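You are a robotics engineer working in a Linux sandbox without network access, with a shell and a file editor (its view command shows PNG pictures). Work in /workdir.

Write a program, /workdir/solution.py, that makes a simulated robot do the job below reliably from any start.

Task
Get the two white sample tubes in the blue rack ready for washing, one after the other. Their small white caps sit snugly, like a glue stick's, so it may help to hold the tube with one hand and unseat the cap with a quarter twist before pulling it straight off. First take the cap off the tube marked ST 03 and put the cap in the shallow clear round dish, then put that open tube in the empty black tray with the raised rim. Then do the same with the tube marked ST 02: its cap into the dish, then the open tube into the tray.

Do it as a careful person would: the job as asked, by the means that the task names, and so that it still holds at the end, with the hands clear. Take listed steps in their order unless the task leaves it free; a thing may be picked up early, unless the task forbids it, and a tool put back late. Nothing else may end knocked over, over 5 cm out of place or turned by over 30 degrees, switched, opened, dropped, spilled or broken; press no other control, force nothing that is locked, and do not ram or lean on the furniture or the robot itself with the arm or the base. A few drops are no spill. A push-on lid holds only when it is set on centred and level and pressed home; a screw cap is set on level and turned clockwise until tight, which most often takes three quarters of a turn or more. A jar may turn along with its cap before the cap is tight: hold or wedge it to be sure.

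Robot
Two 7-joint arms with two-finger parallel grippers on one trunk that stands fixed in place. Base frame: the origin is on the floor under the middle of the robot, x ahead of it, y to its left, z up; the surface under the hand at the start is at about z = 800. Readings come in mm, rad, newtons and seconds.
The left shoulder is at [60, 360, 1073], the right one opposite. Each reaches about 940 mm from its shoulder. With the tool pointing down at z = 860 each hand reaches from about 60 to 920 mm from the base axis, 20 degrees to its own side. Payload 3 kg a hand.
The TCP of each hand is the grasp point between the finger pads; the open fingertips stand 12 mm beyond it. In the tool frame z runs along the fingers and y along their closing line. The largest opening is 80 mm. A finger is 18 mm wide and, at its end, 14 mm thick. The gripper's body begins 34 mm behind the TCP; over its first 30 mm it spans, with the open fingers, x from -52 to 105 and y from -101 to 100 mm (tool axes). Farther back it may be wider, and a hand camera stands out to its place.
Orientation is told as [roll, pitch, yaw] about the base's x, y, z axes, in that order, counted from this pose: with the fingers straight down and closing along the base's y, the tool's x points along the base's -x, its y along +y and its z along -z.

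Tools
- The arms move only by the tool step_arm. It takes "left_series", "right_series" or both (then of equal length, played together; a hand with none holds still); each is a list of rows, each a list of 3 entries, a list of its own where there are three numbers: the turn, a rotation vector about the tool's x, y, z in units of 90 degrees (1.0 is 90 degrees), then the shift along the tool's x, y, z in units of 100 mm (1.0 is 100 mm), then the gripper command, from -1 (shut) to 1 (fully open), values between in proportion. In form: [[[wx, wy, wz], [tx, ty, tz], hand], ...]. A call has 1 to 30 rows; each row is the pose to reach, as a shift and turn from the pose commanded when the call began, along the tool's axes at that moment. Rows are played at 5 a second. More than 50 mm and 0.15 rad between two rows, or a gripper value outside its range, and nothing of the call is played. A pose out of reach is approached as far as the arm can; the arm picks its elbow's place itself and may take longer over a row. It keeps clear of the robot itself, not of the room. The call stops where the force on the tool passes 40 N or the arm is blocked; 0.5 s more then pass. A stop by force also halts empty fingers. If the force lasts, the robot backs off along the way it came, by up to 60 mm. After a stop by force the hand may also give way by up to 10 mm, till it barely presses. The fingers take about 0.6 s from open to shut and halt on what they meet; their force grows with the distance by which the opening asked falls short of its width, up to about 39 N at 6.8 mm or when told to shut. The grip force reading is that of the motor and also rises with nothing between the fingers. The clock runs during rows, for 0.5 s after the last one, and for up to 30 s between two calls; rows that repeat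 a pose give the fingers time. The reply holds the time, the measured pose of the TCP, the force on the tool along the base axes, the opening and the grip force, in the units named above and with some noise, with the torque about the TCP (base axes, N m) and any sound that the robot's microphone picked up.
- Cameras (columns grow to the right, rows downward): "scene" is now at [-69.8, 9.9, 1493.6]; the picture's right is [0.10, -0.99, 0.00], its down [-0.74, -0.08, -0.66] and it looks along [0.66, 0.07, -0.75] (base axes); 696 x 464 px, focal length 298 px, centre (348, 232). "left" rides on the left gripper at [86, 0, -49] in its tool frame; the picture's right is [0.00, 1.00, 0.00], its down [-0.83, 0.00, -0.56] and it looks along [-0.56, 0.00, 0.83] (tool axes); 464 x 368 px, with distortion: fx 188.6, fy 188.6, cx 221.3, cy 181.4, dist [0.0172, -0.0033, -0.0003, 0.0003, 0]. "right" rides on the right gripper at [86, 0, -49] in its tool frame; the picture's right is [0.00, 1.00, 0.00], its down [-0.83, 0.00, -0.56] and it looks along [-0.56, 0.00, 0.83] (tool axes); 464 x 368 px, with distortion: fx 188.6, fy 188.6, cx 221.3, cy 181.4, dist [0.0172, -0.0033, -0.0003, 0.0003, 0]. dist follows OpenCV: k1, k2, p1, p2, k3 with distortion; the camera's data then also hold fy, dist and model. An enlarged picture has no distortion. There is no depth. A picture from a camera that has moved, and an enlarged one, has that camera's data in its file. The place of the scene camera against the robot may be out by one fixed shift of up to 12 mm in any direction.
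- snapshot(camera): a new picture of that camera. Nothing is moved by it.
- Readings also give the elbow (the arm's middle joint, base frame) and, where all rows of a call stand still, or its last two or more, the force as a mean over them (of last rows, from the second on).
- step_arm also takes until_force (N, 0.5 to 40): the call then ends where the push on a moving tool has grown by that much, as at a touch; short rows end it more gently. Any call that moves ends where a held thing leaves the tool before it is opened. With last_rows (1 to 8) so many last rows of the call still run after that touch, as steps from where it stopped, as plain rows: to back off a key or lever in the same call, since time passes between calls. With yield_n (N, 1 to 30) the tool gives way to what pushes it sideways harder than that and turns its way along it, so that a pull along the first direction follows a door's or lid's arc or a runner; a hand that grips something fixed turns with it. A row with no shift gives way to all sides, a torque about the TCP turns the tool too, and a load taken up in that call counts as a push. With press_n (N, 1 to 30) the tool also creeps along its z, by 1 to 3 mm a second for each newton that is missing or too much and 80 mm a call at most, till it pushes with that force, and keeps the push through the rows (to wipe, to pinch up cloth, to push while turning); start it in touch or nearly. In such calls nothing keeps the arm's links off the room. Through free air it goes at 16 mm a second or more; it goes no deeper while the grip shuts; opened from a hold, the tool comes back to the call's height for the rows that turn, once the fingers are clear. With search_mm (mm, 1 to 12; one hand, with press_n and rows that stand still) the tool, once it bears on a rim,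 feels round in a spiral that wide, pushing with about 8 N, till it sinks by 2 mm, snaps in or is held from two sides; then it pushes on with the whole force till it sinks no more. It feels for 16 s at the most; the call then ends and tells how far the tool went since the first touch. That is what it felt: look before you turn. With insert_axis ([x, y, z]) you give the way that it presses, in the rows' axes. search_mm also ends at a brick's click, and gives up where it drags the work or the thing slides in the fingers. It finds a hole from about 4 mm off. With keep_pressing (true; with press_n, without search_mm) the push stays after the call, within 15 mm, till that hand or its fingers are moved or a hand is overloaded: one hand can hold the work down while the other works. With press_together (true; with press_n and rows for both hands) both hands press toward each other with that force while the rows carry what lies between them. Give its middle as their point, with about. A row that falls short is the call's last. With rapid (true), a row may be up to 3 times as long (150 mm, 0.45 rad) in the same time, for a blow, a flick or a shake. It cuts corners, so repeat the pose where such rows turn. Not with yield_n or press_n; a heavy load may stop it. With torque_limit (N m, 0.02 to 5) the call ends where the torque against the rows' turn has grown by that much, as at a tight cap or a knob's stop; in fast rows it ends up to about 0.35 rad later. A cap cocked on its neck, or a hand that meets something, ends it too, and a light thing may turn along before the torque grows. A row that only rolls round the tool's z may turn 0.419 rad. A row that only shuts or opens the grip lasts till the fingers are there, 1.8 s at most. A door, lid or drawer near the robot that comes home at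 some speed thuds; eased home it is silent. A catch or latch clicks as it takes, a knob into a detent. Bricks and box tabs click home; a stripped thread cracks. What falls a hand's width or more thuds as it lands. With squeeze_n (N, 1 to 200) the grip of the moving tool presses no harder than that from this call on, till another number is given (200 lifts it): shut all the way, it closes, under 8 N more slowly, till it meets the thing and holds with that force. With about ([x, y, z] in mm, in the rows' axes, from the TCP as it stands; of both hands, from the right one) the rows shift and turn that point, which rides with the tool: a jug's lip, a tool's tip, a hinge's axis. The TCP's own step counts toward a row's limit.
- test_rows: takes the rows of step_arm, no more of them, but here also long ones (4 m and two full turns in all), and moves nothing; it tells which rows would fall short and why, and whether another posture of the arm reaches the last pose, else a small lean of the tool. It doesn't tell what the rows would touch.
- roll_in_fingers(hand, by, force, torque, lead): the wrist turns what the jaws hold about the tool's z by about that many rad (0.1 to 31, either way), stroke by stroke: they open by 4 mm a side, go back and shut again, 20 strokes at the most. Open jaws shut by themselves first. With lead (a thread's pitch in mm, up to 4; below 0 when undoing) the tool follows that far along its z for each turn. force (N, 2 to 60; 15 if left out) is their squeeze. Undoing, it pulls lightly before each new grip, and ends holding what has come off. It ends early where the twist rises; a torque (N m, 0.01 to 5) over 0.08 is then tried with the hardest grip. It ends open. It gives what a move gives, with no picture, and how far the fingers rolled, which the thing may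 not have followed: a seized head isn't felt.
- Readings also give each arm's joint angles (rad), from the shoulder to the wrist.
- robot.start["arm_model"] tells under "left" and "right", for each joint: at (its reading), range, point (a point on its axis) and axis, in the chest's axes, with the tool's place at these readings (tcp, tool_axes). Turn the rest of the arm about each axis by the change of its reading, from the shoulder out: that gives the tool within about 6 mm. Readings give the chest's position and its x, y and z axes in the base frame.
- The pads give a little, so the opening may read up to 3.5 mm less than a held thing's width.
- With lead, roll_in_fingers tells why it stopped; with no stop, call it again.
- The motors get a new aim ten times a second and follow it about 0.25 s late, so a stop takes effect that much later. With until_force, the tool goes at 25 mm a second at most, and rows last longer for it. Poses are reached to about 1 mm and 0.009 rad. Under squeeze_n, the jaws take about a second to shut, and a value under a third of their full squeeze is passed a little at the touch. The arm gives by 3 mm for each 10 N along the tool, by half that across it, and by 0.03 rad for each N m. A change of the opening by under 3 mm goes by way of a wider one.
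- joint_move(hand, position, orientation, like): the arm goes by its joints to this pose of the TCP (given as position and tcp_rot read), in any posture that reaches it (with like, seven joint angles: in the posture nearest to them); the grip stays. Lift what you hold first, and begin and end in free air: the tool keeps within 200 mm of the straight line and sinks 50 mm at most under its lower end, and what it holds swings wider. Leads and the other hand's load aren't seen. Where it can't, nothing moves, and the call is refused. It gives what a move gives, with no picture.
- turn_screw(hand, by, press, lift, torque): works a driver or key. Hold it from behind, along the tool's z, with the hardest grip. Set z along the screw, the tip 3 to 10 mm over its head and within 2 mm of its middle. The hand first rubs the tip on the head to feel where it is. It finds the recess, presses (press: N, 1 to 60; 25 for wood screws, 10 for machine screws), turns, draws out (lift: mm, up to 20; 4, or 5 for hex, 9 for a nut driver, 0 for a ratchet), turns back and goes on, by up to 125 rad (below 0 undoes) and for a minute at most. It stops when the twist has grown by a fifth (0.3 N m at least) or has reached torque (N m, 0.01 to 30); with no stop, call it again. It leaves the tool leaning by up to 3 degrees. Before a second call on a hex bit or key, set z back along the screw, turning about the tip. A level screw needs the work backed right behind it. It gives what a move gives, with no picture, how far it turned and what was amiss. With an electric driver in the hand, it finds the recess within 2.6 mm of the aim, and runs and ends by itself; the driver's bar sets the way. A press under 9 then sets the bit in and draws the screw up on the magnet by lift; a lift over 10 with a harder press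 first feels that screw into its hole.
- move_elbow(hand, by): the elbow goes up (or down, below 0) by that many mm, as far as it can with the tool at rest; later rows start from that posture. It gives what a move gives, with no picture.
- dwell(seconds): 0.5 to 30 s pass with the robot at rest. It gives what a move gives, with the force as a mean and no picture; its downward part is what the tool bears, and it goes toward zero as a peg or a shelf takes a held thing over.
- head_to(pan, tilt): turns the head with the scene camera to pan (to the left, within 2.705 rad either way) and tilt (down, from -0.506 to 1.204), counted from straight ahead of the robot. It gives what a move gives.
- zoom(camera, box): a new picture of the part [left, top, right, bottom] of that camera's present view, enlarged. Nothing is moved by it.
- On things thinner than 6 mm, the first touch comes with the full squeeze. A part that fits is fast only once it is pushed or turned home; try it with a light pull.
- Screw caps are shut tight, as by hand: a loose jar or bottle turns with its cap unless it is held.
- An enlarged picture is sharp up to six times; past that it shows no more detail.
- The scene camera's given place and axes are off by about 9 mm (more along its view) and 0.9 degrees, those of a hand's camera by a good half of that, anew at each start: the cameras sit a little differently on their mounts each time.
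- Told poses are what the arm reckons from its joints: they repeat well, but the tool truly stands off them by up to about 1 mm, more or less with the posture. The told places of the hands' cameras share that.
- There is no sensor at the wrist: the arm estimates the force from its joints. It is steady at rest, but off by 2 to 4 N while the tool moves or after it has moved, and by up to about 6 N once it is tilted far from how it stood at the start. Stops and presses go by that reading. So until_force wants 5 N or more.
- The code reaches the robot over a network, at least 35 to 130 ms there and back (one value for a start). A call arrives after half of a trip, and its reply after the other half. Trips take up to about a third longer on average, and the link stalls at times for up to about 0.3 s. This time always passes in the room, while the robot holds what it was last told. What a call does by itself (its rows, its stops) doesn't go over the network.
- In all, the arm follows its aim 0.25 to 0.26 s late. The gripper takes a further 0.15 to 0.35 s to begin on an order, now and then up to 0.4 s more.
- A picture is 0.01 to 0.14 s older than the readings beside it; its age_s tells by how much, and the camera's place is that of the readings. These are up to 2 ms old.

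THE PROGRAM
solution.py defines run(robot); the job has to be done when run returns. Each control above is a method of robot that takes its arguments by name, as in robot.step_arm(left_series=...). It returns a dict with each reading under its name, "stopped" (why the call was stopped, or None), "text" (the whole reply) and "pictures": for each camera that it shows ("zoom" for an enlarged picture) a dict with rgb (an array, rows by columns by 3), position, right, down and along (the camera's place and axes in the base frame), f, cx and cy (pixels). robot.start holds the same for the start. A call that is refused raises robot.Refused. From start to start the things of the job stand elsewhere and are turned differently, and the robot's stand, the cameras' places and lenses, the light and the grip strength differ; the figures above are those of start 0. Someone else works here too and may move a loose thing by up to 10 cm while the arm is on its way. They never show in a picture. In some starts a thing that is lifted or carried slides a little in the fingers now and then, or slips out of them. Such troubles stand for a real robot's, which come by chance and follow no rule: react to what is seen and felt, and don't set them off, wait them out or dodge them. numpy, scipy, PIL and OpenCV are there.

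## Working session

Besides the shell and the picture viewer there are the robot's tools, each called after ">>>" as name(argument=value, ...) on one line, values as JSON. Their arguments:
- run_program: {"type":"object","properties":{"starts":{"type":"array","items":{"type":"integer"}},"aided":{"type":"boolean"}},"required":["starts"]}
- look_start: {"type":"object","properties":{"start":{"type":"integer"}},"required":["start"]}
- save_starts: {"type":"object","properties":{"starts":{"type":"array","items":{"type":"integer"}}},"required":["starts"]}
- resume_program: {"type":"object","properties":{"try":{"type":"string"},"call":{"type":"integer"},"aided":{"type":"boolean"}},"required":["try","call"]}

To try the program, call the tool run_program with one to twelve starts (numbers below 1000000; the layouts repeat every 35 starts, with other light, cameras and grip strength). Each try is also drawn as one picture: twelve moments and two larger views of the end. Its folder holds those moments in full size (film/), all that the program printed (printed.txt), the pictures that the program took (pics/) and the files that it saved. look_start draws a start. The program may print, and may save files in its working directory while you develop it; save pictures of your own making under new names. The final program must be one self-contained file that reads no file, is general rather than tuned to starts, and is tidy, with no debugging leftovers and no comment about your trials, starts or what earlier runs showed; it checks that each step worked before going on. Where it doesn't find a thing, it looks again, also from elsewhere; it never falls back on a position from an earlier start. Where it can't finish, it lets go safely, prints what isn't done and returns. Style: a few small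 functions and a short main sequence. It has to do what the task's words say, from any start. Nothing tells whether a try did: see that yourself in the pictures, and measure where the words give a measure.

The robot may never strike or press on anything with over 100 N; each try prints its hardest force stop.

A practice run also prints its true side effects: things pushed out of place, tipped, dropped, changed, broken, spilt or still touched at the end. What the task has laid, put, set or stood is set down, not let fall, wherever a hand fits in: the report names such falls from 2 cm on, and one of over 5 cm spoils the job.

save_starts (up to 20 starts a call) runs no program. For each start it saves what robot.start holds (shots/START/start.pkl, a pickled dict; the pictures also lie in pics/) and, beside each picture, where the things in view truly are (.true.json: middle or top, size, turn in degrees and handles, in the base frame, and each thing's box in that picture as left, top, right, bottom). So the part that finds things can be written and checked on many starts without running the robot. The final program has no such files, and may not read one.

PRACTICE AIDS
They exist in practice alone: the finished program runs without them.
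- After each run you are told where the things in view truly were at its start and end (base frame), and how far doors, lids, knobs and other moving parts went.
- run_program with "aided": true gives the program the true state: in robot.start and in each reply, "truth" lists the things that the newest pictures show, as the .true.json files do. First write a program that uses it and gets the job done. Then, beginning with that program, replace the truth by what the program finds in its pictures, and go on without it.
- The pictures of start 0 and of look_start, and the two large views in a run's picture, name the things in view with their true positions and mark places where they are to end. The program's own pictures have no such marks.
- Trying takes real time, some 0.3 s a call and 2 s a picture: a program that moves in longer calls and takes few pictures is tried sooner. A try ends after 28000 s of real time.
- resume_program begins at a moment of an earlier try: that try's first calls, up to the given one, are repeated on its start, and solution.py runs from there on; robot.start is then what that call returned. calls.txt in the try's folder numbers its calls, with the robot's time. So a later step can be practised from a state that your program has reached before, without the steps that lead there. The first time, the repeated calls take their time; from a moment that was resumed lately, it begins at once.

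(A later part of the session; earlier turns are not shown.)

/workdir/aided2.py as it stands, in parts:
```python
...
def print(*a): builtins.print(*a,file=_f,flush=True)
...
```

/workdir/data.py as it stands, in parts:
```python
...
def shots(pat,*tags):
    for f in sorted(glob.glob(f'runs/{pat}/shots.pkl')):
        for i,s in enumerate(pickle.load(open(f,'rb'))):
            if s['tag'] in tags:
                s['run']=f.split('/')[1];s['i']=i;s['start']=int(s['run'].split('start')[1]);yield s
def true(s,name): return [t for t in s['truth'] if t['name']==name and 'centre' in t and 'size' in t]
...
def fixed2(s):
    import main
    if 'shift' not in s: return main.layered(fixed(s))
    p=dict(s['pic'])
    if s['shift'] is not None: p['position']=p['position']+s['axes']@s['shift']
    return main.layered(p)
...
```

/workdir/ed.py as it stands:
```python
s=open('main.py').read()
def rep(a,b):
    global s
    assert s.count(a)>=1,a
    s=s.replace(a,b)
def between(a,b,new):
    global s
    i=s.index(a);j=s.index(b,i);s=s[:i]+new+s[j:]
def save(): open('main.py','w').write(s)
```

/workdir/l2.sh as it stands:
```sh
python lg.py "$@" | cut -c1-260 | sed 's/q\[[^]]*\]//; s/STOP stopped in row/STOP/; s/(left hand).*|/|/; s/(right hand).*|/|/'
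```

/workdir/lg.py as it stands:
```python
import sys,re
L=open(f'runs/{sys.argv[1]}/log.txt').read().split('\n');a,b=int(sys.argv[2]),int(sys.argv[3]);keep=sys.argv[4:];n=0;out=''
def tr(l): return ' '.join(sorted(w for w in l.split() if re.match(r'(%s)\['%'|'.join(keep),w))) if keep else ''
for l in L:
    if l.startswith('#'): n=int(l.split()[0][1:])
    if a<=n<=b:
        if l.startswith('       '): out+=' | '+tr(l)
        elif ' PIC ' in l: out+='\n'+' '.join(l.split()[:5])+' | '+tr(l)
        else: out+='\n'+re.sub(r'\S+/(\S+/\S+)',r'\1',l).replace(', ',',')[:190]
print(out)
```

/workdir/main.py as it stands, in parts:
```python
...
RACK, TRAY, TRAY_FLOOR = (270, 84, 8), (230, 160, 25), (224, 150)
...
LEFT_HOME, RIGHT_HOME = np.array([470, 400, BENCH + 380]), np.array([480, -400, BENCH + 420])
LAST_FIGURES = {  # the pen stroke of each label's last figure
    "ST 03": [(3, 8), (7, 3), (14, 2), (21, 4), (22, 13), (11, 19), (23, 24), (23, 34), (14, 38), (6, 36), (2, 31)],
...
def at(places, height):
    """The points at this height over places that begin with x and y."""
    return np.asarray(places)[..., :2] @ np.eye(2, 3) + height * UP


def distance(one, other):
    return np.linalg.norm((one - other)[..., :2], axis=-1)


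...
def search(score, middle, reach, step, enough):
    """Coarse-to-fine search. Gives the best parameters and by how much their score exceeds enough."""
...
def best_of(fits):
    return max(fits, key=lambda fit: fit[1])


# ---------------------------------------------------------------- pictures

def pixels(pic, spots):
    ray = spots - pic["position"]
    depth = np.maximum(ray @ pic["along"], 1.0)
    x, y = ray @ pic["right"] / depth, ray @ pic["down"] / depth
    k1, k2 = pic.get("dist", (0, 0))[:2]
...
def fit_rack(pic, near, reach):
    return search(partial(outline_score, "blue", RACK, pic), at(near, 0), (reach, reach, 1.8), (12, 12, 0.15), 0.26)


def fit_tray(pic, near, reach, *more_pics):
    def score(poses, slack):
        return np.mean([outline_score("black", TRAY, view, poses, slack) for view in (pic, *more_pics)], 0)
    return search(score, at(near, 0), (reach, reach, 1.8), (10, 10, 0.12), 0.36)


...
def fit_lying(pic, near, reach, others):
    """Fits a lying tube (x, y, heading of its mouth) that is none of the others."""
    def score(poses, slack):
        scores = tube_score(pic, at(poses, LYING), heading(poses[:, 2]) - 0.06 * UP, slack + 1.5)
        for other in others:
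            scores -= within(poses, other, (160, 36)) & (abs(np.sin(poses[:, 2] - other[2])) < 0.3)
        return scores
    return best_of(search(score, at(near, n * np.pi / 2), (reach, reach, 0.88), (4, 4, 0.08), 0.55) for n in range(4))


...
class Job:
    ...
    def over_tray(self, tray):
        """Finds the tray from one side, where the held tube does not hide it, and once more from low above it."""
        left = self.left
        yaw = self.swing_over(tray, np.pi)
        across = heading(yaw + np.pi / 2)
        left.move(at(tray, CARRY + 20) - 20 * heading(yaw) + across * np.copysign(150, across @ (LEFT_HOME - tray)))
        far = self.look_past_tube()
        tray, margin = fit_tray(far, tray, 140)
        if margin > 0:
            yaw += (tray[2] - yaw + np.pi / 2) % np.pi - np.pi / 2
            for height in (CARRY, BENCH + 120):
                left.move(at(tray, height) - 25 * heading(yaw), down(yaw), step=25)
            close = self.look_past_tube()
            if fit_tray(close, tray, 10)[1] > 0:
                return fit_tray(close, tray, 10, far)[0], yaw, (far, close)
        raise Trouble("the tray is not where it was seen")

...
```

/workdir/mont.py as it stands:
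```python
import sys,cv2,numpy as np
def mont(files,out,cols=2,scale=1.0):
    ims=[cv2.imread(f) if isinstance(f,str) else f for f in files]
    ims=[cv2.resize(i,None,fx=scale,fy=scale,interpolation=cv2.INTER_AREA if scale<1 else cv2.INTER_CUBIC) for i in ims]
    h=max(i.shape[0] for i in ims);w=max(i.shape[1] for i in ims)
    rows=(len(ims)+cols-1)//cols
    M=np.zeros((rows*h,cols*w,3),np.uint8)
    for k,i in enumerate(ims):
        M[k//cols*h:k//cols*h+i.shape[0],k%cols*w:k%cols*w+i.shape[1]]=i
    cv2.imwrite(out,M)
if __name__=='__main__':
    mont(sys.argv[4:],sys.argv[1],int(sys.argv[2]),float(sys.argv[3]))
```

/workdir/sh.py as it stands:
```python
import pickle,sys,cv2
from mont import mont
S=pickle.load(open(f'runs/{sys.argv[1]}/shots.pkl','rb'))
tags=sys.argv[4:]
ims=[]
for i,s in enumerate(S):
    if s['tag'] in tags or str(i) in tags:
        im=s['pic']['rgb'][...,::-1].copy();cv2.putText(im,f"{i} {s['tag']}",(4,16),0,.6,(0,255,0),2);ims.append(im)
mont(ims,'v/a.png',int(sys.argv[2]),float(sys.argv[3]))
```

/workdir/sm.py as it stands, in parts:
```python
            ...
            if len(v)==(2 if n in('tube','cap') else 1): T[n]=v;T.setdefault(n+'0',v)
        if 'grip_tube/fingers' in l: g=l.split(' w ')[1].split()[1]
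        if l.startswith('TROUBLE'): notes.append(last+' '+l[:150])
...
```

>>> run_program(starts=[86,90,91,92,93,94,105,106,107,108,109,110], aided=true)

```text
start 86: the program ran to its end; ended at 254 s after 223 calls; force stops 0; side effects: none; picture: runs/042_start86/film.png
truly, at the start (base frame, mm): sample tube middle [684.0, -164.0, 903.0], turned -105.0 degrees; petri dish middle [729.0, -335.0, 807.0], turned -176.0 degrees; black tube tray top [459.0, 148.0, 802.0], turned 79.0 degrees; sample tube middle [684.0, -98.0, 903.0], turned -80.0 degrees; tube cap middle [684.0, -164.0, 995.0], turned -105.0 degrees; tube cap middle [684.0, -98.0, 995.0], turned -80.0 degrees; black tube tray middle [459.0, 148.0, 812.0], turned 79.0 degrees
truly, at the end (base frame, mm): sample tube middle [469.0, 184.0, 817.0], turned -98.0 degrees; petri dish middle [733.0, -334.0, 807.0], turned -171.0 degrees; black tube tray top [459.0, 148.0, 802.0], turned 79.0 degrees; sample tube middle [456.0, 114.0, 817.0], turned -102.0 degrees
truly, parts that move: tester power switch turns from 0 (shut) to 18 (open) degrees: -0 at the start, -0 to -0 on the way, -0 at the end; green test button slides from 0 (shut) to 4 (open) mm: -0 at the start, -0 to -0 on the way, -0 at the end; tester lid turns from 0 (shut) to 100 (open) degrees: -0 at the start, -0 to -0 on the way, -0 at the end; vent valve turns from 0 (shut) to 90 (open) degrees: 0 at the start, 0 to 0 on the way, 0 at the end

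start 90: the program ran to its end; ended at 265 s after 221 calls; force stops 0; side effects: none; picture: runs/042_start90/film.png
truly, at the start (base frame, mm): sample tube middle [684.0, -164.0, 903.0], turned -105.0 degrees; petri dish middle [416.0, -423.0, 807.0], turned 41.0 degrees; black tube tray top [477.0, 319.0, 802.0], turned -5.0 degrees; sample tube middle [684.0, -98.0, 903.0], turned -80.0 degrees; tube cap middle [684.0, -164.0, 995.0], turned -105.0 degrees; tube cap middle [684.0, -98.0, 995.0], turned -80.0 degrees; crust crumb middle [669.0, 287.0, 804.0], turned -37.0 degrees; black tube tray middle [477.0, 319.0, 812.0], turned -5.0 degrees; crust crumb middle [734.0, 298.0, 804.0], turned 28.0 degrees; tester power switch middle [886.0, -303.0, 891.0], turned to -0.0 degrees (shut 0.0, open 18.0)
truly, at the end (base frame, mm): sample tube middle [444.0, 321.0, 817.0], turned -5.0 degrees; petri dish middle [416.0, -423.0, 807.0], turned 41.0 degrees; black tube tray top [477.0, 319.0, 802.0], turned -5.0 degrees; sample tube middle [516.0, 315.0, 817.0], turned -7.0 degrees; black tube tray middle [477.0, 319.0, 812.0], turned -5.0 degrees; tube cap middle [429.0, -423.0, 812.0], turned -93.0 degrees; tube cap middle [402.0, -420.0, 812.0], turned -135.0 degrees; crust crumb middle [669.0, 287.0, 804.0], turned -37.0 degrees; crust crumb middle [655.0, 259.0, 804.0], turned -71.0 degrees; crust crumb middle [704.0, 371.0, 804.0], turned 0.0 degrees; crust crumb middle [707.0, 415.0, 804.0], turned -38.0 degrees
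truly, parts that move: tester power switch turns from 0 (shut) to 18 (open) degrees: -0 at the start, -0 to -0 on the way, -0 at the end; green test button slides from 0 (shut) to 4 (open) mm: -0 at the start, -0 to -0 on the way, -0 at the end; tester lid turns from 0 (shut) to 100 (open) degrees: -0 at the start, -0 to -0 on the way, -0 at the end; vent valve turns from 0 (shut) to 90 (open) degrees: 0 at the start, 0 to 0 on the way, 0 at the end

start 91: the program ran to its end; ended at 278 s after 228 calls; force stops 0; side effects: none; picture: runs/042_start91/film.png
truly, at the start (base frame, mm): sample tube middle [684.0, -164.0, 903.0], turned -105.0 degrees; petri dish middle [434.0, -248.0, 807.0], turned -24.0 degrees; black tube tray top [451.0, 35.0, 802.0], turned 21.0 degrees; sample tube middle [684.0, -98.0, 903.0], turned -80.0 degrees; tube cap middle [684.0, -164.0, 995.0], turned -105.0 degrees; tube cap middle [684.0, -98.0, 995.0], turned -80.0 degrees
truly, at the end (base frame, mm): sample tube middle [418.0, 27.0, 817.0], turned 18.0 degrees; petri dish middle [435.0, -248.0, 807.0], turned -23.0 degrees; black tube tray top [451.0, 35.0, 802.0], turned 21.0 degrees; sample tube middle [481.0, 50.0, 817.0], turned 19.0 degrees; tube cap middle [456.0, -245.0, 812.0], turned -132.0 degrees; tube cap middle [423.0, -244.0, 812.0], turned -134.0 degrees; crust crumb middle [655.0, 259.0, 804.0], turned -71.0 degrees
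truly, parts that move: tester power switch turns from 0 (shut) to 18 (open) degrees: -0 at the start, -0 to -0 on the way, -0 at the end; green test button slides from 0 (shut) to 4 (open) mm: -0 at the start, -0 to -0 on the way, -0 at the end; tester lid turns from 0 (shut) to 100 (open) degrees: -0 at the start, -0 to -0 on the way, -0 at the end

start 92: the program ran to its end; ended at 273 s after 223 calls; force stops 0; side effects: none; picture: runs/042_start92/film.png
truly, at the start (base frame, mm): sample tube middle [734.0, -114.0, 903.0], turned -105.0 degrees; petri dish middle [599.0, -318.0, 807.0], turned -19.0 degrees; black tube tray top [523.0, 241.0, 802.0], turned 13.0 degrees; sample tube middle [734.0, -48.0, 903.0], turned -80.0 degrees; tube cap middle [734.0, -48.0, 995.0], turned -80.0 degrees; tube cap middle [734.0, -114.0, 995.0], turned -105.0 degrees
truly, at the end (base frame, mm): sample tube middle [491.0, 231.0, 817.0], turned 13.0 degrees; petri dish middle [598.0, -322.0, 807.0], turned -19.0 degrees; black tube tray top [523.0, 241.0, 802.0], turned 13.0 degrees; sample tube middle [556.0, 246.0, 817.0], turned 13.0 degrees; black tube tray middle [523.0, 241.0, 812.0], turned 13.0 degrees; tube cap middle [586.0, -318.0, 812.0], turned -132.0 degrees; tube cap middle [613.0, -320.0, 812.0], turned -93.0 degrees
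truly, parts that move: tester power switch turns from 0 (shut) to 18 (open) degrees: -0 at the start, -0 to -0 on the way, -0 at the end; green test button slides from 0 (shut) to 4 (open) mm: -0 at the start, -0 to -0 on the way, -0 at the end; tester lid turns from 0 (shut) to 100 (open) degrees: -0 at the start, -0 to -0 on the way, -0 at the end; vent valve turns from 0 (shut) to 90 (open) degrees: 0 at the start, 0 to 0 on the way, 0 at the end

start 93: the program ran to its end; ended at 268 s after 225 calls; force stops 0; side effects: none; picture: runs/042_start93/film.png
truly, at the start (base frame, mm): sample tube middle [734.0, -164.0, 903.0], turned -105.0 degrees; petri dish middle [478.0, -237.0, 807.0], turned -120.0 degrees; black tube tray top [522.0, 254.0, 802.0], turned -133.0 degrees; sample tube middle [734.0, -98.0, 903.0], turned -80.0 degrees; tube cap middle [734.0, -98.0, 995.0], turned -80.0 degrees; tube cap middle [734.0, -164.0, 995.0], turned -105.0 degrees; black tube tray middle [522.0, 254.0, 812.0], turned -133.0 degrees; blue tube rack middle [730.0, -65.0, 819.0], turned -90.0 degrees
truly, at the end (base frame, mm): sample tube middle [547.0, 280.0, 817.0], turned 48.0 degrees; petri dish middle [480.0, -239.0, 807.0], turned -120.0 degrees; black tube tray top [522.0, 254.0, 802.0], turned -133.0 degrees; sample tube middle [504.0, 231.0, 817.0], turned 45.0 degrees; black tube tray middle [522.0, 254.0, 812.0], turned -133.0 degrees; tube cap middle [500.0, -238.0, 812.0], turned -90.0 degrees; tube cap middle [471.0, -236.0, 812.0], turned -135.0 degrees
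truly, parts that move: tester power switch turns from 0 (shut) to 18 (open) degrees: -0 at the start, -0 to -0 on the way, -0 at the end; green test button slides from 0 (shut) to 4 (open) mm: -0 at the start, -0 to -0 on the way, -0 at the end; tester lid turns from 0 (shut) to 100 (open) degrees: -0 at the start, -0 to -0 on the way, -0 at the end; vent valve turns from 0 (shut) to 90 (open) degrees: 0 at the start, 0 to 0 on the way, 0 at the end

start 94: the program ran to its end; ended at 248 s after 223 calls; force stops 0; side effects: none; picture: runs/042_start94/film.png
truly, at the start (base frame, mm): sample tube middle [634.0, -164.0, 903.0], turned -105.0 degrees; petri dish middle [385.0, -401.0, 807.0], turned 131.0 degrees; black tube tray top [424.0, 190.0, 802.0], turned -150.0 degrees; sample tube middle [634.0, -98.0, 903.0], turned -80.0 degrees; tube cap middle [634.0, -164.0, 995.0], turned -105.0 degrees; tube cap middle [634.0, -98.0, 995.0], turned -80.0 degrees; crust crumb middle [605.0, 259.0, 804.0], turned -71.0 degrees; crust crumb middle [619.0, 287.0, 804.0], turned -37.0 degrees; crust crumb middle [684.0, 298.0, 804.0], turned 28.0 degrees
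truly, at the end (base frame, mm): sample tube middle [398.0, 176.0, 817.0], turned 30.0 degrees; petri dish middle [385.0, -402.0, 807.0], turned 131.0 degrees; black tube tray top [424.0, 190.0, 802.0], turned -150.0 degrees; sample tube middle [456.0, 209.0, 817.0], turned 28.0 degrees; tube cap middle [401.0, -400.0, 812.0], turned -84.0 degrees; tube cap middle [373.0, -398.0, 812.0], turned -135.0 degrees; crust crumb middle [654.0, 371.0, 804.0], turned 0.0 degrees; crust crumb middle [619.0, 287.0, 804.0], turned -37.0 degrees; crust crumb middle [657.0, 415.0, 804.0], turned -38.0 degrees; crust crumb middle [605.0, 259.0, 804.0], turned -71.0 degrees; black tube tray middle [424.0, 190.0, 812.0], turned -150.0 degrees; crust crumb middle [684.0, 298.0, 804.0], turned 28.0 degrees; crust crumb middle [664.0, 262.0, 803.0], turned 82.0 degrees
truly, parts that move: tester power switch turns from 0 (shut) to 18 (open) degrees: -0 at the start, -0 to -0 on the way, -0 at the end; green test button slides from 0 (shut) to 4 (open) mm: -0 at the start, -0 to -0 on the way, -0 at the end; tester lid turns from 0 (shut) to 100 (open) degrees: -0 at the start, -0 to -0 on the way, -0 at the end; vent valve turns from 0 (shut) to 90 (open) degrees: 0 at the start, 0 to 0 on the way, 0 at the end

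start 105: the program ran to its end; ended at 264 s after 226 calls; force stops 0; side effects: none; picture: runs/042_start105/film.png
truly, at the start (base frame, mm): sample tube middle [684.0, -164.0, 903.0], turned -105.0 degrees; petri dish middle [529.0, -448.0, 807.0], turned 149.0 degrees; black tube tray top [469.0, 239.0, 802.0], turned 25.0 degrees; sample tube middle [684.0, -98.0, 903.0], turned -80.0 degrees; tube cap middle [684.0, -164.0, 995.0], turned -105.0 degrees; tube cap middle [684.0, -98.0, 995.0], turned -80.0 degrees; black tube tray middle [469.0, 239.0, 812.0], turned 25.0 degrees; crust crumb middle [669.0, 287.0, 804.0], turned -37.0 degrees; blue tube rack middle [680.0, -65.0, 819.0], turned -90.0 degrees; crust crumb middle [734.0, 298.0, 804.0], turned 28.0 degrees; crust crumb middle [704.0, 371.0, 804.0], turned 0.0 degrees; tester power switch middle [886.0, -303.0, 891.0], turned to -0.0 degrees (shut 0.0, open 18.0); crust crumb middle [707.0, 415.0, 804.0], turned -38.0 degrees
truly, at the end (base frame, mm): sample tube middle [440.0, 228.0, 817.0], turned 22.0 degrees; petri dish middle [529.0, -448.0, 807.0], turned 149.0 degrees; black tube tray top [469.0, 239.0, 802.0], turned 25.0 degrees; sample tube middle [501.0, 254.0, 817.0], turned 22.0 degrees; black tube tray middle [469.0, 239.0, 812.0], turned 25.0 degrees; tube cap middle [519.0, -444.0, 812.0], turned -138.0 degrees; tube cap middle [545.0, -443.0, 812.0], turned -93.0 degrees; crust crumb middle [669.0, 287.0, 804.0], turned -37.0 degrees; crust crumb middle [655.0, 259.0, 804.0], turned -71.0 degrees; crust crumb middle [704.0, 371.0, 804.0], turned 0.0 degrees; crust crumb middle [707.0, 415.0, 804.0], turned -38.0 degrees
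truly, parts that move: tester power switch turns from 0 (shut) to 18 (open) degrees: -0 at the start, -0 to -0 on the way, -0 at the end; green test button slides from 0 (shut) to 4 (open) mm: -0 at the start, -0 to -0 on the way, -0 at the end; tester lid turns from 0 (shut) to 100 (open) degrees: -0 at the start, -0 to -0 on the way, -0 at the end; vent valve turns from 0 (shut) to 90 (open) degrees: 0 at the start, 0 to 0 on the way, 0 at the end; bench scale tare button slides from 0 (shut) to 2 (open) mm: -0 at the start, -0 to -0 on the way, -0 at the end

start 106: the program ran to its end; ended at 307 s after 250 calls; force stops 0; side effects: none; picture: runs/042_start106/film.png
truly, at the start (base frame, mm): sample tube middle [734.0, -164.0, 903.0], turned -105.0 degrees; petri dish middle [629.0, -284.0, 807.0], turned 113.0 degrees; black tube tray top [509.0, 359.0, 802.0], turned -111.0 degrees; sample tube middle [734.0, -98.0, 903.0], turned -80.0 degrees; tube cap middle [734.0, -164.0, 995.0], turned -105.0 degrees; tube cap middle [734.0, -98.0, 995.0], turned -80.0 degrees; black tube tray middle [509.0, 359.0, 812.0], turned -111.0 degrees
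truly, at the end (base frame, mm): sample tube middle [522.0, 392.0, 817.0], turned 69.0 degrees; petri dish middle [629.0, -282.0, 807.0], turned 114.0 degrees; black tube tray top [509.0, 359.0, 802.0], turned -111.0 degrees; sample tube middle [501.0, 321.0, 817.0], turned 66.0 degrees; black tube tray middle [509.0, 359.0, 812.0], turned -111.0 degrees; tube cap middle [616.0, -279.0, 812.0], turned -134.0 degrees
truly, parts that move: tester power switch turns from 0 (shut) to 18 (open) degrees: -0 at the start, -0 to -0 on the way, -0 at the end; green test button slides from 0 (shut) to 4 (open) mm: -0 at the start, -0 to -0 on the way, -0 at the end; tester lid turns from 0 (shut) to 100 (open) degrees: -0 at the start, -0 to -0 on the way, -0 at the end; vent valve turns from 0 (shut) to 90 (open) degrees: 0 at the start, 0 to 0 on the way, 0 at the end

start 107: the program ran to its end; ended at 266 s after 224 calls; force stops 0; side effects: none; picture: runs/042_start107/film.png
truly, at the start (base frame, mm): sample tube middle [734.0, -164.0, 903.0], turned -105.0 degrees; petri dish middle [498.0, -226.0, 807.0], turned 131.0 degrees; black tube tray top [530.0, 60.0, 802.0], turned 153.0 degrees; sample tube middle [734.0, -98.0, 903.0], turned -80.0 degrees; tube cap middle [734.0, -98.0, 995.0], turned -80.0 degrees; tube cap middle [734.0, -164.0, 995.0], turned -105.0 degrees; black tube tray middle [530.0, 60.0, 812.0], turned 153.0 degrees; crust crumb middle [784.0, 298.0, 804.0], turned 28.0 degrees; blue tube rack middle [730.0, -65.0, 819.0], turned -90.0 degrees
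truly, at the end (base frame, mm): sample tube middle [496.0, 80.0, 817.0], turned -24.0 degrees; petri dish middle [500.0, -226.0, 807.0], turned 135.0 degrees; black tube tray top [530.0, 60.0, 802.0], turned 153.0 degrees; sample tube middle [560.0, 46.0, 817.0], turned -29.0 degrees; tube cap middle [493.0, -222.0, 812.0], turned -134.0 degrees; tube cap middle [522.0, -222.0, 812.0], turned -85.0 degrees
truly, parts that move: tester power switch turns from 0 (shut) to 18 (open) degrees: -0 at the start, -0 to -0 on the way, -0 at the end; green test button slides from 0 (shut) to 4 (open) mm: -0 at the start, -0 to -0 on the way, -0 at the end; tester lid turns from 0 (shut) to 100 (open) degrees: -0 at the start, -0 to -0 on the way, -0 at the end

start 108: the program ran to its end; ended at 257 s after 222 calls; force stops 0; side effects: none; picture: runs/042_start108/film.png
truly, at the start (base frame, mm): sample tube middle [634.0, -164.0, 903.0], turned -105.0 degrees; petri dish middle [445.0, -443.0, 807.0], turned 46.0 degrees; black tube tray top [439.0, 408.0, 802.0], turned 161.0 degrees; sample tube middle [634.0, -98.0, 903.0], turned -80.0 degrees; tube cap middle [634.0, -164.0, 995.0], turned -105.0 degrees; tube cap middle [634.0, -98.0, 995.0], turned -80.0 degrees; crust crumb middle [619.0, 287.0, 804.0], turned -37.0 degrees; tester power switch middle [836.0, -303.0, 891.0], turned to -0.0 degrees (shut 0.0, open 18.0); crust crumb middle [684.0, 298.0, 804.0], turned 28.0 degrees; blue tube rack middle [630.0, -65.0, 819.0], turned -90.0 degrees
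truly, at the end (base frame, mm): sample tube middle [409.0, 419.0, 817.0], turned -20.0 degrees; petri dish middle [445.0, -444.0, 807.0], turned 45.0 degrees; black tube tray top [439.0, 408.0, 802.0], turned 161.0 degrees; sample tube middle [471.0, 396.0, 817.0], turned -21.0 degrees; black tube tray middle [439.0, 408.0, 812.0], turned 161.0 degrees; tube cap middle [463.0, -442.0, 812.0], turned -94.0 degrees; tube cap middle [436.0, -439.0, 812.0], turned -135.0 degrees; crust crumb middle [654.0, 371.0, 804.0], turned 0.0 degrees; crust crumb middle [619.0, 287.0, 804.0], turned -37.0 degrees; crust crumb middle [657.0, 415.0, 804.0], turned -38.0 degrees; crust crumb middle [605.0, 259.0, 804.0], turned -71.0 degrees; crust crumb middle [694.0, 454.0, 803.0], turned -38.0 degrees; crust crumb middle [684.0, 298.0, 804.0], turned 28.0 degrees; crust crumb middle [664.0, 262.0, 803.0], turned 82.0 degrees
truly, parts that move: tester power switch turns from 0 (shut) to 18 (open) degrees: -0 at the start, -0 to -0 on the way, -0 at the end; green test button slides from 0 (shut) to 4 (open) mm: -0 at the start, -0 to -0 on the way, -0 at the end; tester lid turns from 0 (shut) to 100 (open) degrees: -0 at the start, -0 to -0 on the way, -0 at the end; vent valve turns from 0 (shut) to 90 (open) degrees: 0 at the start, 0 to 0 on the way, 0 at the end

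start 109: the program ran to its end; ended at 250 s after 220 calls; force stops 0; side effects: none; picture: runs/042_start109/film.png
truly, at the start (base frame, mm): sample tube middle [634.0, -164.0, 903.0], turned -105.0 degrees; petri dish middle [363.0, -413.0, 807.0], turned -27.0 degrees; black tube tray top [391.0, 301.0, 802.0], turned 7.0 degrees; sample tube middle [634.0, -98.0, 903.0], turned -80.0 degrees; tube cap middle [634.0, -164.0, 995.0], turned -105.0 degrees; tube cap middle [634.0, -98.0, 995.0], turned -80.0 degrees; grey rock core middle [645.0, -501.0, 809.0], turned -90.0 degrees; tester power switch middle [836.0, -303.0, 891.0], turned to -0.0 degrees (shut 0.0, open 18.0); brown rock core middle [645.0, -541.0, 809.0], turned -90.0 degrees; white core tray middle [645.0, -540.0, 806.0], turned -90.0 degrees; green test button middle [838.0, -460.0, 890.0], slid to -0.0 (shut 0.0, open 4.0)
truly, at the end (base frame, mm): sample tube middle [363.0, 300.0, 817.0], turned 8.0 degrees; petri dish middle [361.0, -414.0, 807.0], turned -24.0 degrees; black tube tray top [391.0, 301.0, 802.0], turned 7.0 degrees; sample tube middle [427.0, 304.0, 817.0], turned 7.0 degrees; black tube tray middle [391.0, 301.0, 812.0], turned 7.0 degrees; tube cap middle [376.0, -409.0, 812.0], turned -90.0 degrees; crust crumb middle [654.0, 371.0, 804.0], turned 0.0 degrees; crust crumb middle [619.0, 287.0, 804.0], turned -37.0 degrees; crust crumb middle [657.0, 415.0, 804.0], turned -38.0 degrees; crust crumb middle [605.0, 259.0, 804.0], turned -71.0 degrees; tube cap middle [347.0, -409.0, 812.0], turned -135.0 degrees; crust crumb middle [673.0, 490.0, 803.0], turned -72.0 degrees; crust crumb middle [694.0, 454.0, 803.0], turned -38.0 degrees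; crust crumb middle [684.0, 298.0, 804.0], turned 28.0 degrees; crust crumb middle [664.0, 262.0, 803.0], turned 82.0 degrees
truly, parts that move: tester power switch turns from 0 (shut) to 18 (open) degrees: -0 at the start, -0 to -0 on the way, -0 at the end; green test button slides from 0 (shut) to 4 (open) mm: -0 at the start, -0 to -0 on the way, -0 at the end; tester lid turns from 0 (shut) to 100 (open) degrees: -0 at the start, -0 to -0 on the way, -0 at the end; vent valve turns from 0 (shut) to 90 (open) degrees: 0 at the start, 0 to 0 on the way, 0 at the end

start 110: the program ran to its end; ended at 269 s after 224 calls; force stops 0; side effects: none; picture: runs/042_start110/film.png
truly, at the start (base frame, mm): sample tube middle [684.0, -214.0, 903.0], turned -105.0 degrees; petri dish middle [693.0, -343.0, 807.0], turned -117.0 degrees; black tube tray top [498.0, -14.0, 802.0], turned 9.0 degrees; sample tube middle [684.0, -148.0, 903.0], turned -80.0 degrees; tube cap middle [684.0, -214.0, 995.0], turned -105.0 degrees; crust crumb middle [669.0, 237.0, 804.0], turned -37.0 degrees; tube cap middle [684.0, -148.0, 995.0], turned -80.0 degrees; crust crumb middle [734.0, 248.0, 804.0], turned 28.0 degrees; crust crumb middle [704.0, 321.0, 804.0], turned 0.0 degrees; black tube tray middle [498.0, -14.0, 812.0], turned 9.0 degrees; grey rock core middle [695.0, -551.0, 809.0], turned -90.0 degrees; blue tube rack middle [680.0, -115.0, 819.0], turned -90.0 degrees; flat pebble middle [879.0, 289.0, 808.0], turned -107.0 degrees; brown rock core middle [695.0, -591.0, 809.0], turned -90.0 degrees; white core tray middle [695.0, -590.0, 806.0], turned -90.0 degrees
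truly, at the end (base frame, mm): sample tube middle [467.0, -17.0, 817.0], turned 9.0 degrees; petri dish middle [692.0, -343.0, 807.0], turned -117.0 degrees; black tube tray top [498.0, -14.0, 802.0], turned 9.0 degrees; sample tube middle [533.0, -7.0, 817.0], turned 8.0 degrees
truly, parts that move: tester power switch turns from 0 (shut) to 18 (open) degrees: -0 at the start, -0 to -0 on the way, -0 at the end; green test button slides from 0 (shut) to 4 (open) mm: -0 at the start, -0 to -0 on the way, -0 at the end; tester lid turns from 0 (shut) to 100 (open) degrees: -0 at the start, -0 to -0 on the way, -0 at the end; vent valve turns from 0 (shut) to 90 (open) degrees: 0 at the start, 0 to 0 on the way, 0 at the end
```

```bash
cd /workdir && python sm.py 042
```

```text
== 042_start86 g 0  tubes [37, -3]z817 [-34, -4]z817 caps r11z813t0 r18z813t0 moved rack4 dish4 tray0  
== 042_start90 g 0  tubes [-33, -1]z817 [39, -1]z817 caps r13z812t0 r14z812t0 moved rack5 dish0 tray0  
== 042_start91 g 0  tubes [-34, 4]z817 [33, 3]z817 caps r21z812t0 r13z812t0 moved rack4 dish1 tray0  
== 042_start92 g 0  tubes [-33, -3]z817 [33, -3]z817 caps r13z812t0 r15z812t0 moved rack6 dish4 tray0  
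== 042_start93 g 0  tubes [-36, 1]z817 [29, 3]z817 caps r20z812t0 r9z812t0 moved rack7 dish3 tray0  
== 042_start94 g 0  tubes [30, -1]z817 [-37, 0]z817 caps r16z812t0 r13z812t0 moved rack6 dish1 tray0  
== 042_start105 g 0  tubes [-31, 2]z817 [35, 0]z817 caps r11z812t0 r17z812t0 moved rack5 dish0 tray0  
== 042_start106 g 0  tubes [-35, 0]z817 [38, 6]z817 caps r13z812t0 r16z812t0 moved rack4 dish2 tray0  
      #220 254.8 left put_tube/lay_tube/lower  [516.3, 383.4, 839.9] F [-1.3, -1.5, 1.5] w 16.6 40.7  STOP  5 (left hand): the force on the tool changed by as much as was asked
      #220 TROUBLE the left hand met something on its way down
      #233 277.5 left put_tube/lay_tube/lower  [515.5, 374.7, 838.1] F [0.2, -0.5, 2.9] w 16.6 40.5  STOP  5 (left hand): the force on the tool changed by as much as was asked;
      #233 TROUBLE the left hand met something on its way down
== 042_start107 g 0  tubes [39, -2]z817 [-33, -1]z817 caps r8z812t0 r22z812t0 moved rack6 dish2 tray0  
== 042_start108 g 0  tubes [32, -1]z817 [-34, 1]z817 caps r18z812t0 r10z812t0 moved rack6 dish1 tray0  
== 042_start109 g 0  tubes [-28, 2]z817 [36, -1]z817 caps r16z812t0 r15z812t0 moved rack3 dish2 tray0  
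== 042_start110 g 0  tubes [-31, 2]z817 [36, 1]z817 caps r14z813t0 r19z813t0 moved rack8 dish1 tray0  
```

```bash
cd /workdir; sh l2.sh 042_start106 126 138 tube tray | grep "FIT\|PIC" | cut -c1-180; sh l2.sh 042_start106 208 252 tube tray | grep "FIT\|PIC\|lower\|TROUBLE\|grasp" | cut -c1-200; python sh.py 042_start106 4 .8 look_past_tube put_tube
```

```text
#128 PIC 35 left lay_tube/over_tray/look_past_tube | tray[509,359,812]/-111/0 tube[562,480,1076]/69/90 tube[736,-100,903]/-80/0
   FIT fit_tray [509.38,364.38,-0.38] 0.13
#131 PIC 36 left lay_tube/over_tray/look_past_tube | tray[509,359,812]/-111/0 tube[495,369,916]/68/90 tube[736,-100,903]/-80/0
   FIT fit_tray [508.12,360.0,-0.38] 0.26
   FIT fit_tray [508.12,360.62,-0.38] 0.14
   FIT fit_held [-10.0,0.0,-1.12] 0.58
#137 PIC 37 left put_tube | tray[509,359,812]/-111/0 tube[521,392,817]/69/94 tube[736,-100,903]/-80/0
   FIT fit_tray [508.12,360.62,-0.39] 0.43
   FIT fit_lying [521.69,391.49,2.75] 0.3
#208 234.1 left grasp/fingers  [731.7,-101.2,912.4] F [-0.5,-2.3,4.3] w 17.0 40.9   | tube[521,392,817]/69/94 tube[735,-101,903]/-74/0
#214 PIC 54 left lay_tube/over_tray/look_past_tube | tray[509,359,812]/-111/0 tube[521,392,817]/69/94 tube[568,478,1077]/69/90
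   FIT fit_tray [555.0,385.0,1.18] 0.03
#217 PIC 55 left lay_tube/over_tray/look_past_tube | tray[509,359,812]/-111/0 tube[521,392,817]/69/94 tube[551,376,917]/158/90
   FIT fit_tray [552.5,380.62,1.23] 0.01
   FIT fit_tray [551.88,383.75,1.21] 0.01
   FIT fit_held [-14.12,0.0,0.0] 0.6
#219 253.3 left lay_tube/lower  [516.4,383.2,843.0] F [-1.1,-0.8,0.8] w 16.6 40.7   | tray[509,359,812]/-111/0 tube[521,392,817]/69/94 tube[522,397,840]/157/93
#220 254.8 left lay_tube/lower  [516.3,383.4,839.9] F [-1.3,-1.5,1.5] w 16.6 40.7  STOP 5 | tray[509,359,812]/-111/0 tube[522,392,817]/69/94 tube[522,398,838]/
TROUBLE the left hand met something on its way down
#224 PIC 56 scene put_tube/survey/overview | tray[509,359,812]/-111/0 tube[471,380,1177]/4/90 tube[522,392,817]/69/94
   FIT fit_tray [496.25,276.25,-0.35] 0.05
   FIT fit_tray [518.75,335.0,-0.36] 0.3
   FIT fit_tray [710.0,-108.75,-1.58] -0.06
#227 PIC 57 left lay_tube/over_tray/look_past_tube | tray[509,359,812]/-111/0 tube[522,392,817]/69/94 tube[576,474,1077]/69/90
   FIT fit_tray [553.12,385.62,1.2] 0.03
#230 PIC 58 left lay_tube/over_tray/look_past_tube | tray[509,359,812]/-111/0 tube[522,392,817]/69/94 tube[554,387,917]/159/90
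   FIT fit_tray [552.5,383.75,1.19] 0.02
   FIT fit_tray [552.5,383.75,1.19] 0.02
   FIT fit_held [-22.0,0.0,-3.5] 0.6
#232 275.9 left lay_tube/lower  [514.1,375.0,842.7] F [0.2,0.0,0.8] w 16.3 40.9   | tray[509,359,812]/-111/0 tube[522,392,817]/69/94 tube[524,399,841]/158/92
#233 277.5 left lay_tube/lower  [515.5,374.7,838.1] F [0.2,-0.5,2.9] w 16.6 40.5  STOP 5 | tray[509,359,812]/-111/0 tube[522,392,817]/69/94 tube[525,399,837]/
TROUBLE the left hand met something on its way down
#237 PIC 59 scene put_tube/survey/overview | tray[509,359,812]/-111/0 tube[472,372,1177]/4/90 tube[522,392,817]/69/94
   FIT fit_tray [496.25,276.88,-0.35] 0.04
   FIT fit_tray [519.38,335.0,-0.37] 0.29
   FIT fit_tray [710.0,-108.75,-1.58] -0.06
#240 PIC 60 left lay_tube/over_tray/look_past_tube | tray[509,359,812]/-111/0 tube[522,392,817]/69/94 tube[581,473,1077]/69/90
   FIT fit_tray [510.0,365.0,-0.38] 0.11
#243 PIC 61 left lay_tube/over_tray/look_past_tube | tray[509,359,812]/-111/0 tube[514,364,917]/68/90 tube[522,392,817]/69/94
   FIT fit_tray [511.25,358.75,-0.38] 0.22
   FIT fit_tray [508.12,360.62,-0.37] 0.12
   FIT fit_held [-20.25,0.0,-7.62] 0.6
#245 297.1 left lay_tube/lower  [476.9,337.6,842.9] F [1.3,0.3,0.9] w 16.3 40.9   | tray[509,359,812]/-111/0 tube[504,327,841]/67/93 tube[522,392,817]/69/94
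#246 299.8 left lay_tube/lower  [477.5,337.6,819.0] F [-0.7,-0.5,3.8] w 16.3 40.9  STOP 10 | tray[509,359,812]/-111/0 tube[504,327,817]/67/94 tube[522,392,817]/
#249 PIC 62 left put_tube | tray[509,359,812]/-111/0 tube[501,321,817]/66/94 tube[522,392,817]/69/94
   FIT fit_tray [508.75,360.0,-0.38] 0.42
   FIT fit_lying [501.91,321.29,2.74] 0.29
```

View /workdir/v/a.png

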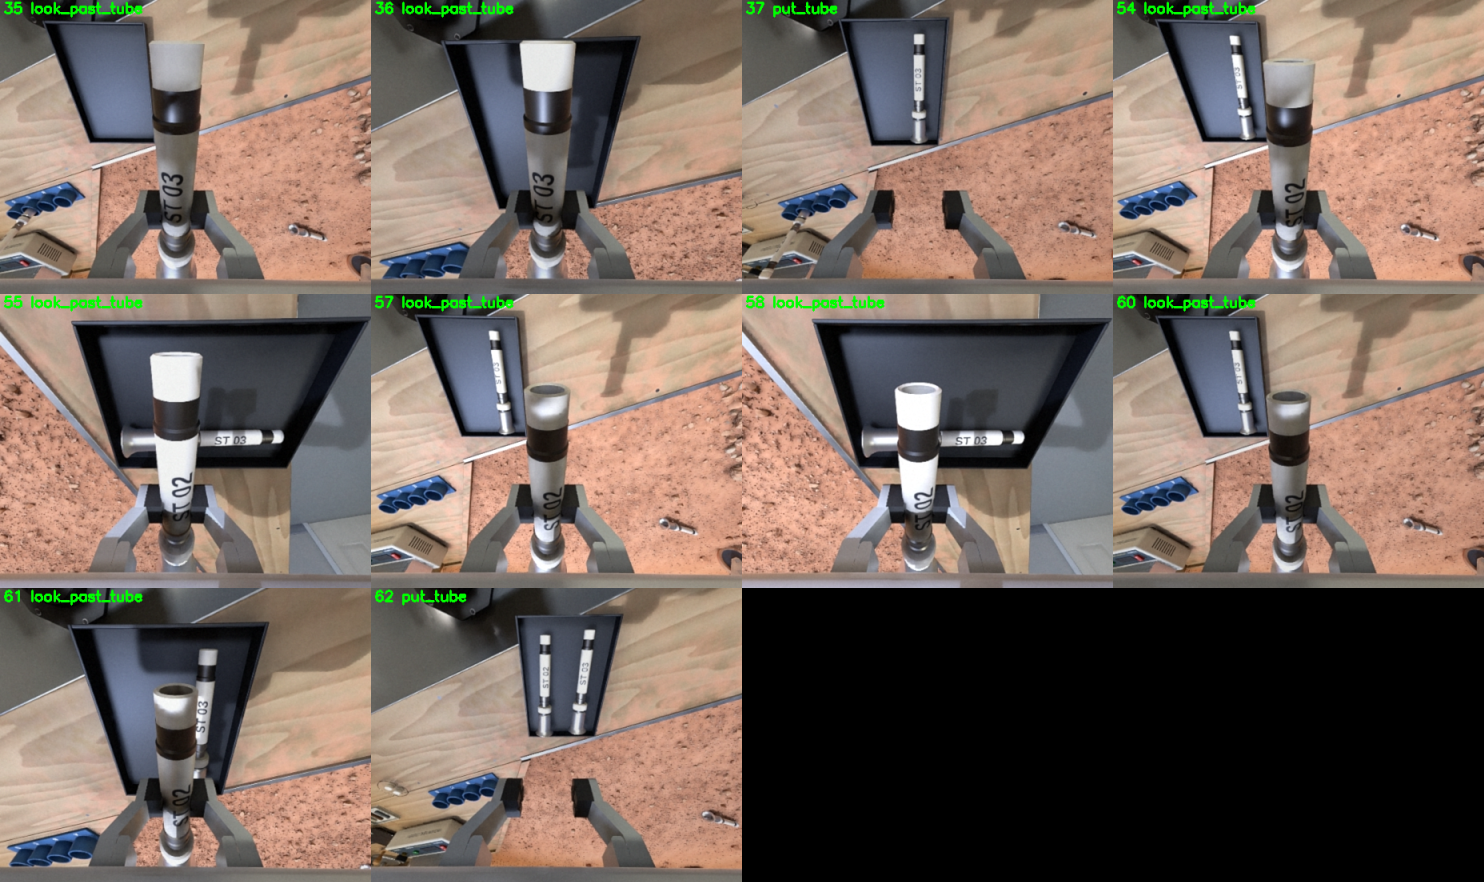

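```bash
cd /workdir && cat > e.py <<'E'
from ed import *
rep('''    return max(fits, key=lambda fit: fit[1])

''','''    return max(fits, key=lambda fit: fit[1])


def search_poses(score, near, reach, headings, step, enough):
    """Searches x, y and headings up to this angle. Each eighth of a turn is refined apart, as look-alikes abound."""
    return best_of(search(score, at(near, middle), (reach, reach, 0.48), step, enough)
                   for middle in np.arange(0, headings - 0.1, np.pi / 4))

''')
rep('''search(partial(outline_score, "blue", RACK, pic), at(near, 0), (reach, reach, 1.8), (12, 12, 0.15), 0.26)''',
    '''search_poses(partial(outline_score, "blue", RACK, pic), near, reach, np.pi, (12, 12, 0.12), 0.26)''')
rep('''search(score, at(near, 0), (reach, reach, 1.8), (10, 10, 0.12), 0.36)''','''search_poses(score, near, reach, np.pi, (10, 10, 0.12), 0.36)''')
rep('''best_of(search(score, at(near, n * np.pi / 2), (reach, reach, 0.88), (4, 4, 0.08), 0.55) for n in range(4))''','''search_poses(score, near, reach, 2 * np.pi, (4, 4, 0.08), 0.55)''')
save()
E
python e.py
cat > t37.py <<'E'
from data import *
import main,time
from main import *
def blank(s):
    pic=fixed2(s)
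    if s['tag']=='look_past_tube':
        outline=s['pos']+np.array([[-100, -15, 0], [-100, 15, 0], [110, 12, 0], [110, -12, 0]])@s['axes'].T
        cv2.fillConvexPoly(pic["black"], np.int32(np.transpose(pixels(pic, outline))), np.nan)
    return pic
R={};rng=np.random.default_rng(0)
for s in shots('0[234]*','look_past_tube','put_tube'):
    if s['cam']!='left' or s['run']<'024' or not true(s,'black tube tray'): continue
    k='after' if s['tag']=='put_tube' else 'far' if s['pos'][2]>950 else 'close'
    t=[t for t in true(s,'black tube tray')][0];c=np.array(t['centre'],float);h=np.radians(t['yaw'])+np.pi/2
    if c[2]>820: continue
    p=blank(s);t0=time.time()
    reach={'far':140,'close':10,'after':120}[k]
    b,q=fit_tray(p,c+rng.uniform(-1,1,3)*reach/4,reach);dt=time.time()-t0
    f,qf=search(partial(outline_score,'black',TRAY,p),at(c,h+np.pi/2),(80,80,.24),(10,10,.12),.36)
    e=distance(b,c);dh=(b[2]-h+np.pi/2)%np.pi-np.pi/2
    R.setdefault(k,[]).append((q,qf,e,abs(dh),dt))
    if e>8 or abs(dh)>.06 or q<.09 or q-qf<.08: print(s['run'],s['i'],k,np.round(R[k][-1],2))
for k in R: print(k,len(R[k]));print(np.percentile(R[k],[0,5,50,95,100],0).round(2).T)
E
time python t37.py
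```

```text
030_start71 39 close [ 0.05 -0.02  2.15  0.    0.06]
030_start74 35 close [0.07 0.06 2.64 0.02 0.06]
030_start79 80 close [ 0.14 -0.01  8.1   0.    0.06]
030_start80 35 close [0.13 0.06 1.7  0.02 0.06]
030_start81 35 close [ 0.08 -0.03  0.95  0.01  0.06]
030_start82 40 close [0.03 0.   1.21 0.01 0.07]
032_start75 22 close [ 0.09 -0.    6.05  0.01  0.06]
042_start106 60 far [0.1  0.03 6.09 0.01 0.22]
042_start110 35 far [3.1e-01 3.0e-02 1.1e+01 1.0e-02 2.1e-01]
close 156
[[ 0.03  0.12  0.24  0.34  0.41]
 [-0.13 -0.04  0.01  0.05  0.06]
 [ 0.1   0.55  1.85  5.82  8.1 ]
 [ 0.    0.    0.01  0.03  0.05]
 [ 0.06  0.06  0.06  0.07  0.07]]
after 99
[[ 0.35  0.38  0.48  0.57  0.57]
 [-0.07 -0.    0.06  0.11  0.13]
 [ 0.16  0.67  2.45  4.31  6.9 ]
 [ 0.    0.    0.01  0.02  0.04]
 [ 0.17  0.17  0.19  0.21  0.23]]
far 42
[[ 1.00e-01  1.20e-01  2.30e-01  4.30e-01  4.90e-01]
 [-8.00e-02 -1.00e-02  3.00e-02  8.00e-02  1.00e-01]
 [ 4.20e-01  1.41e+00  3.97e+00  6.68e+00  1.10e+01]
 [ 0.00e+00  0.00e+00  1.00e-02  2.00e-02  4.00e-02]
 [ 2.00e-01  2.10e-01  2.20e-01  2.30e-01  2.40e-01]]
real	0m56.124s
user	0m53.091s
sys	0m2.010s
```

```bash
cd /workdir && cat > e.py <<'E'
from ed import *
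rep('across * np.copysign(150, across @ (LEFT_HOME - tray)))','across * np.copysign(195, across @ (MID_BENCH - tray)))')
rep('''LAST_FIGURES = {''','''MID_BENCH = np.array([620, 250, 0])  # the left hand steps aside toward here, away from the bench's edges
LAST_FIGURES = {''')
save()
E
python e.py; sed -i "s#if 'grip_tube/fingers' in l#if 'grip_tube/grasp/fingers' in l#" sm.py; cp main.py main_v8.py; cat main.py dev.py > solution.py; python -c "import solution" ; rm -f log.txt
```

```text
(no output)
```

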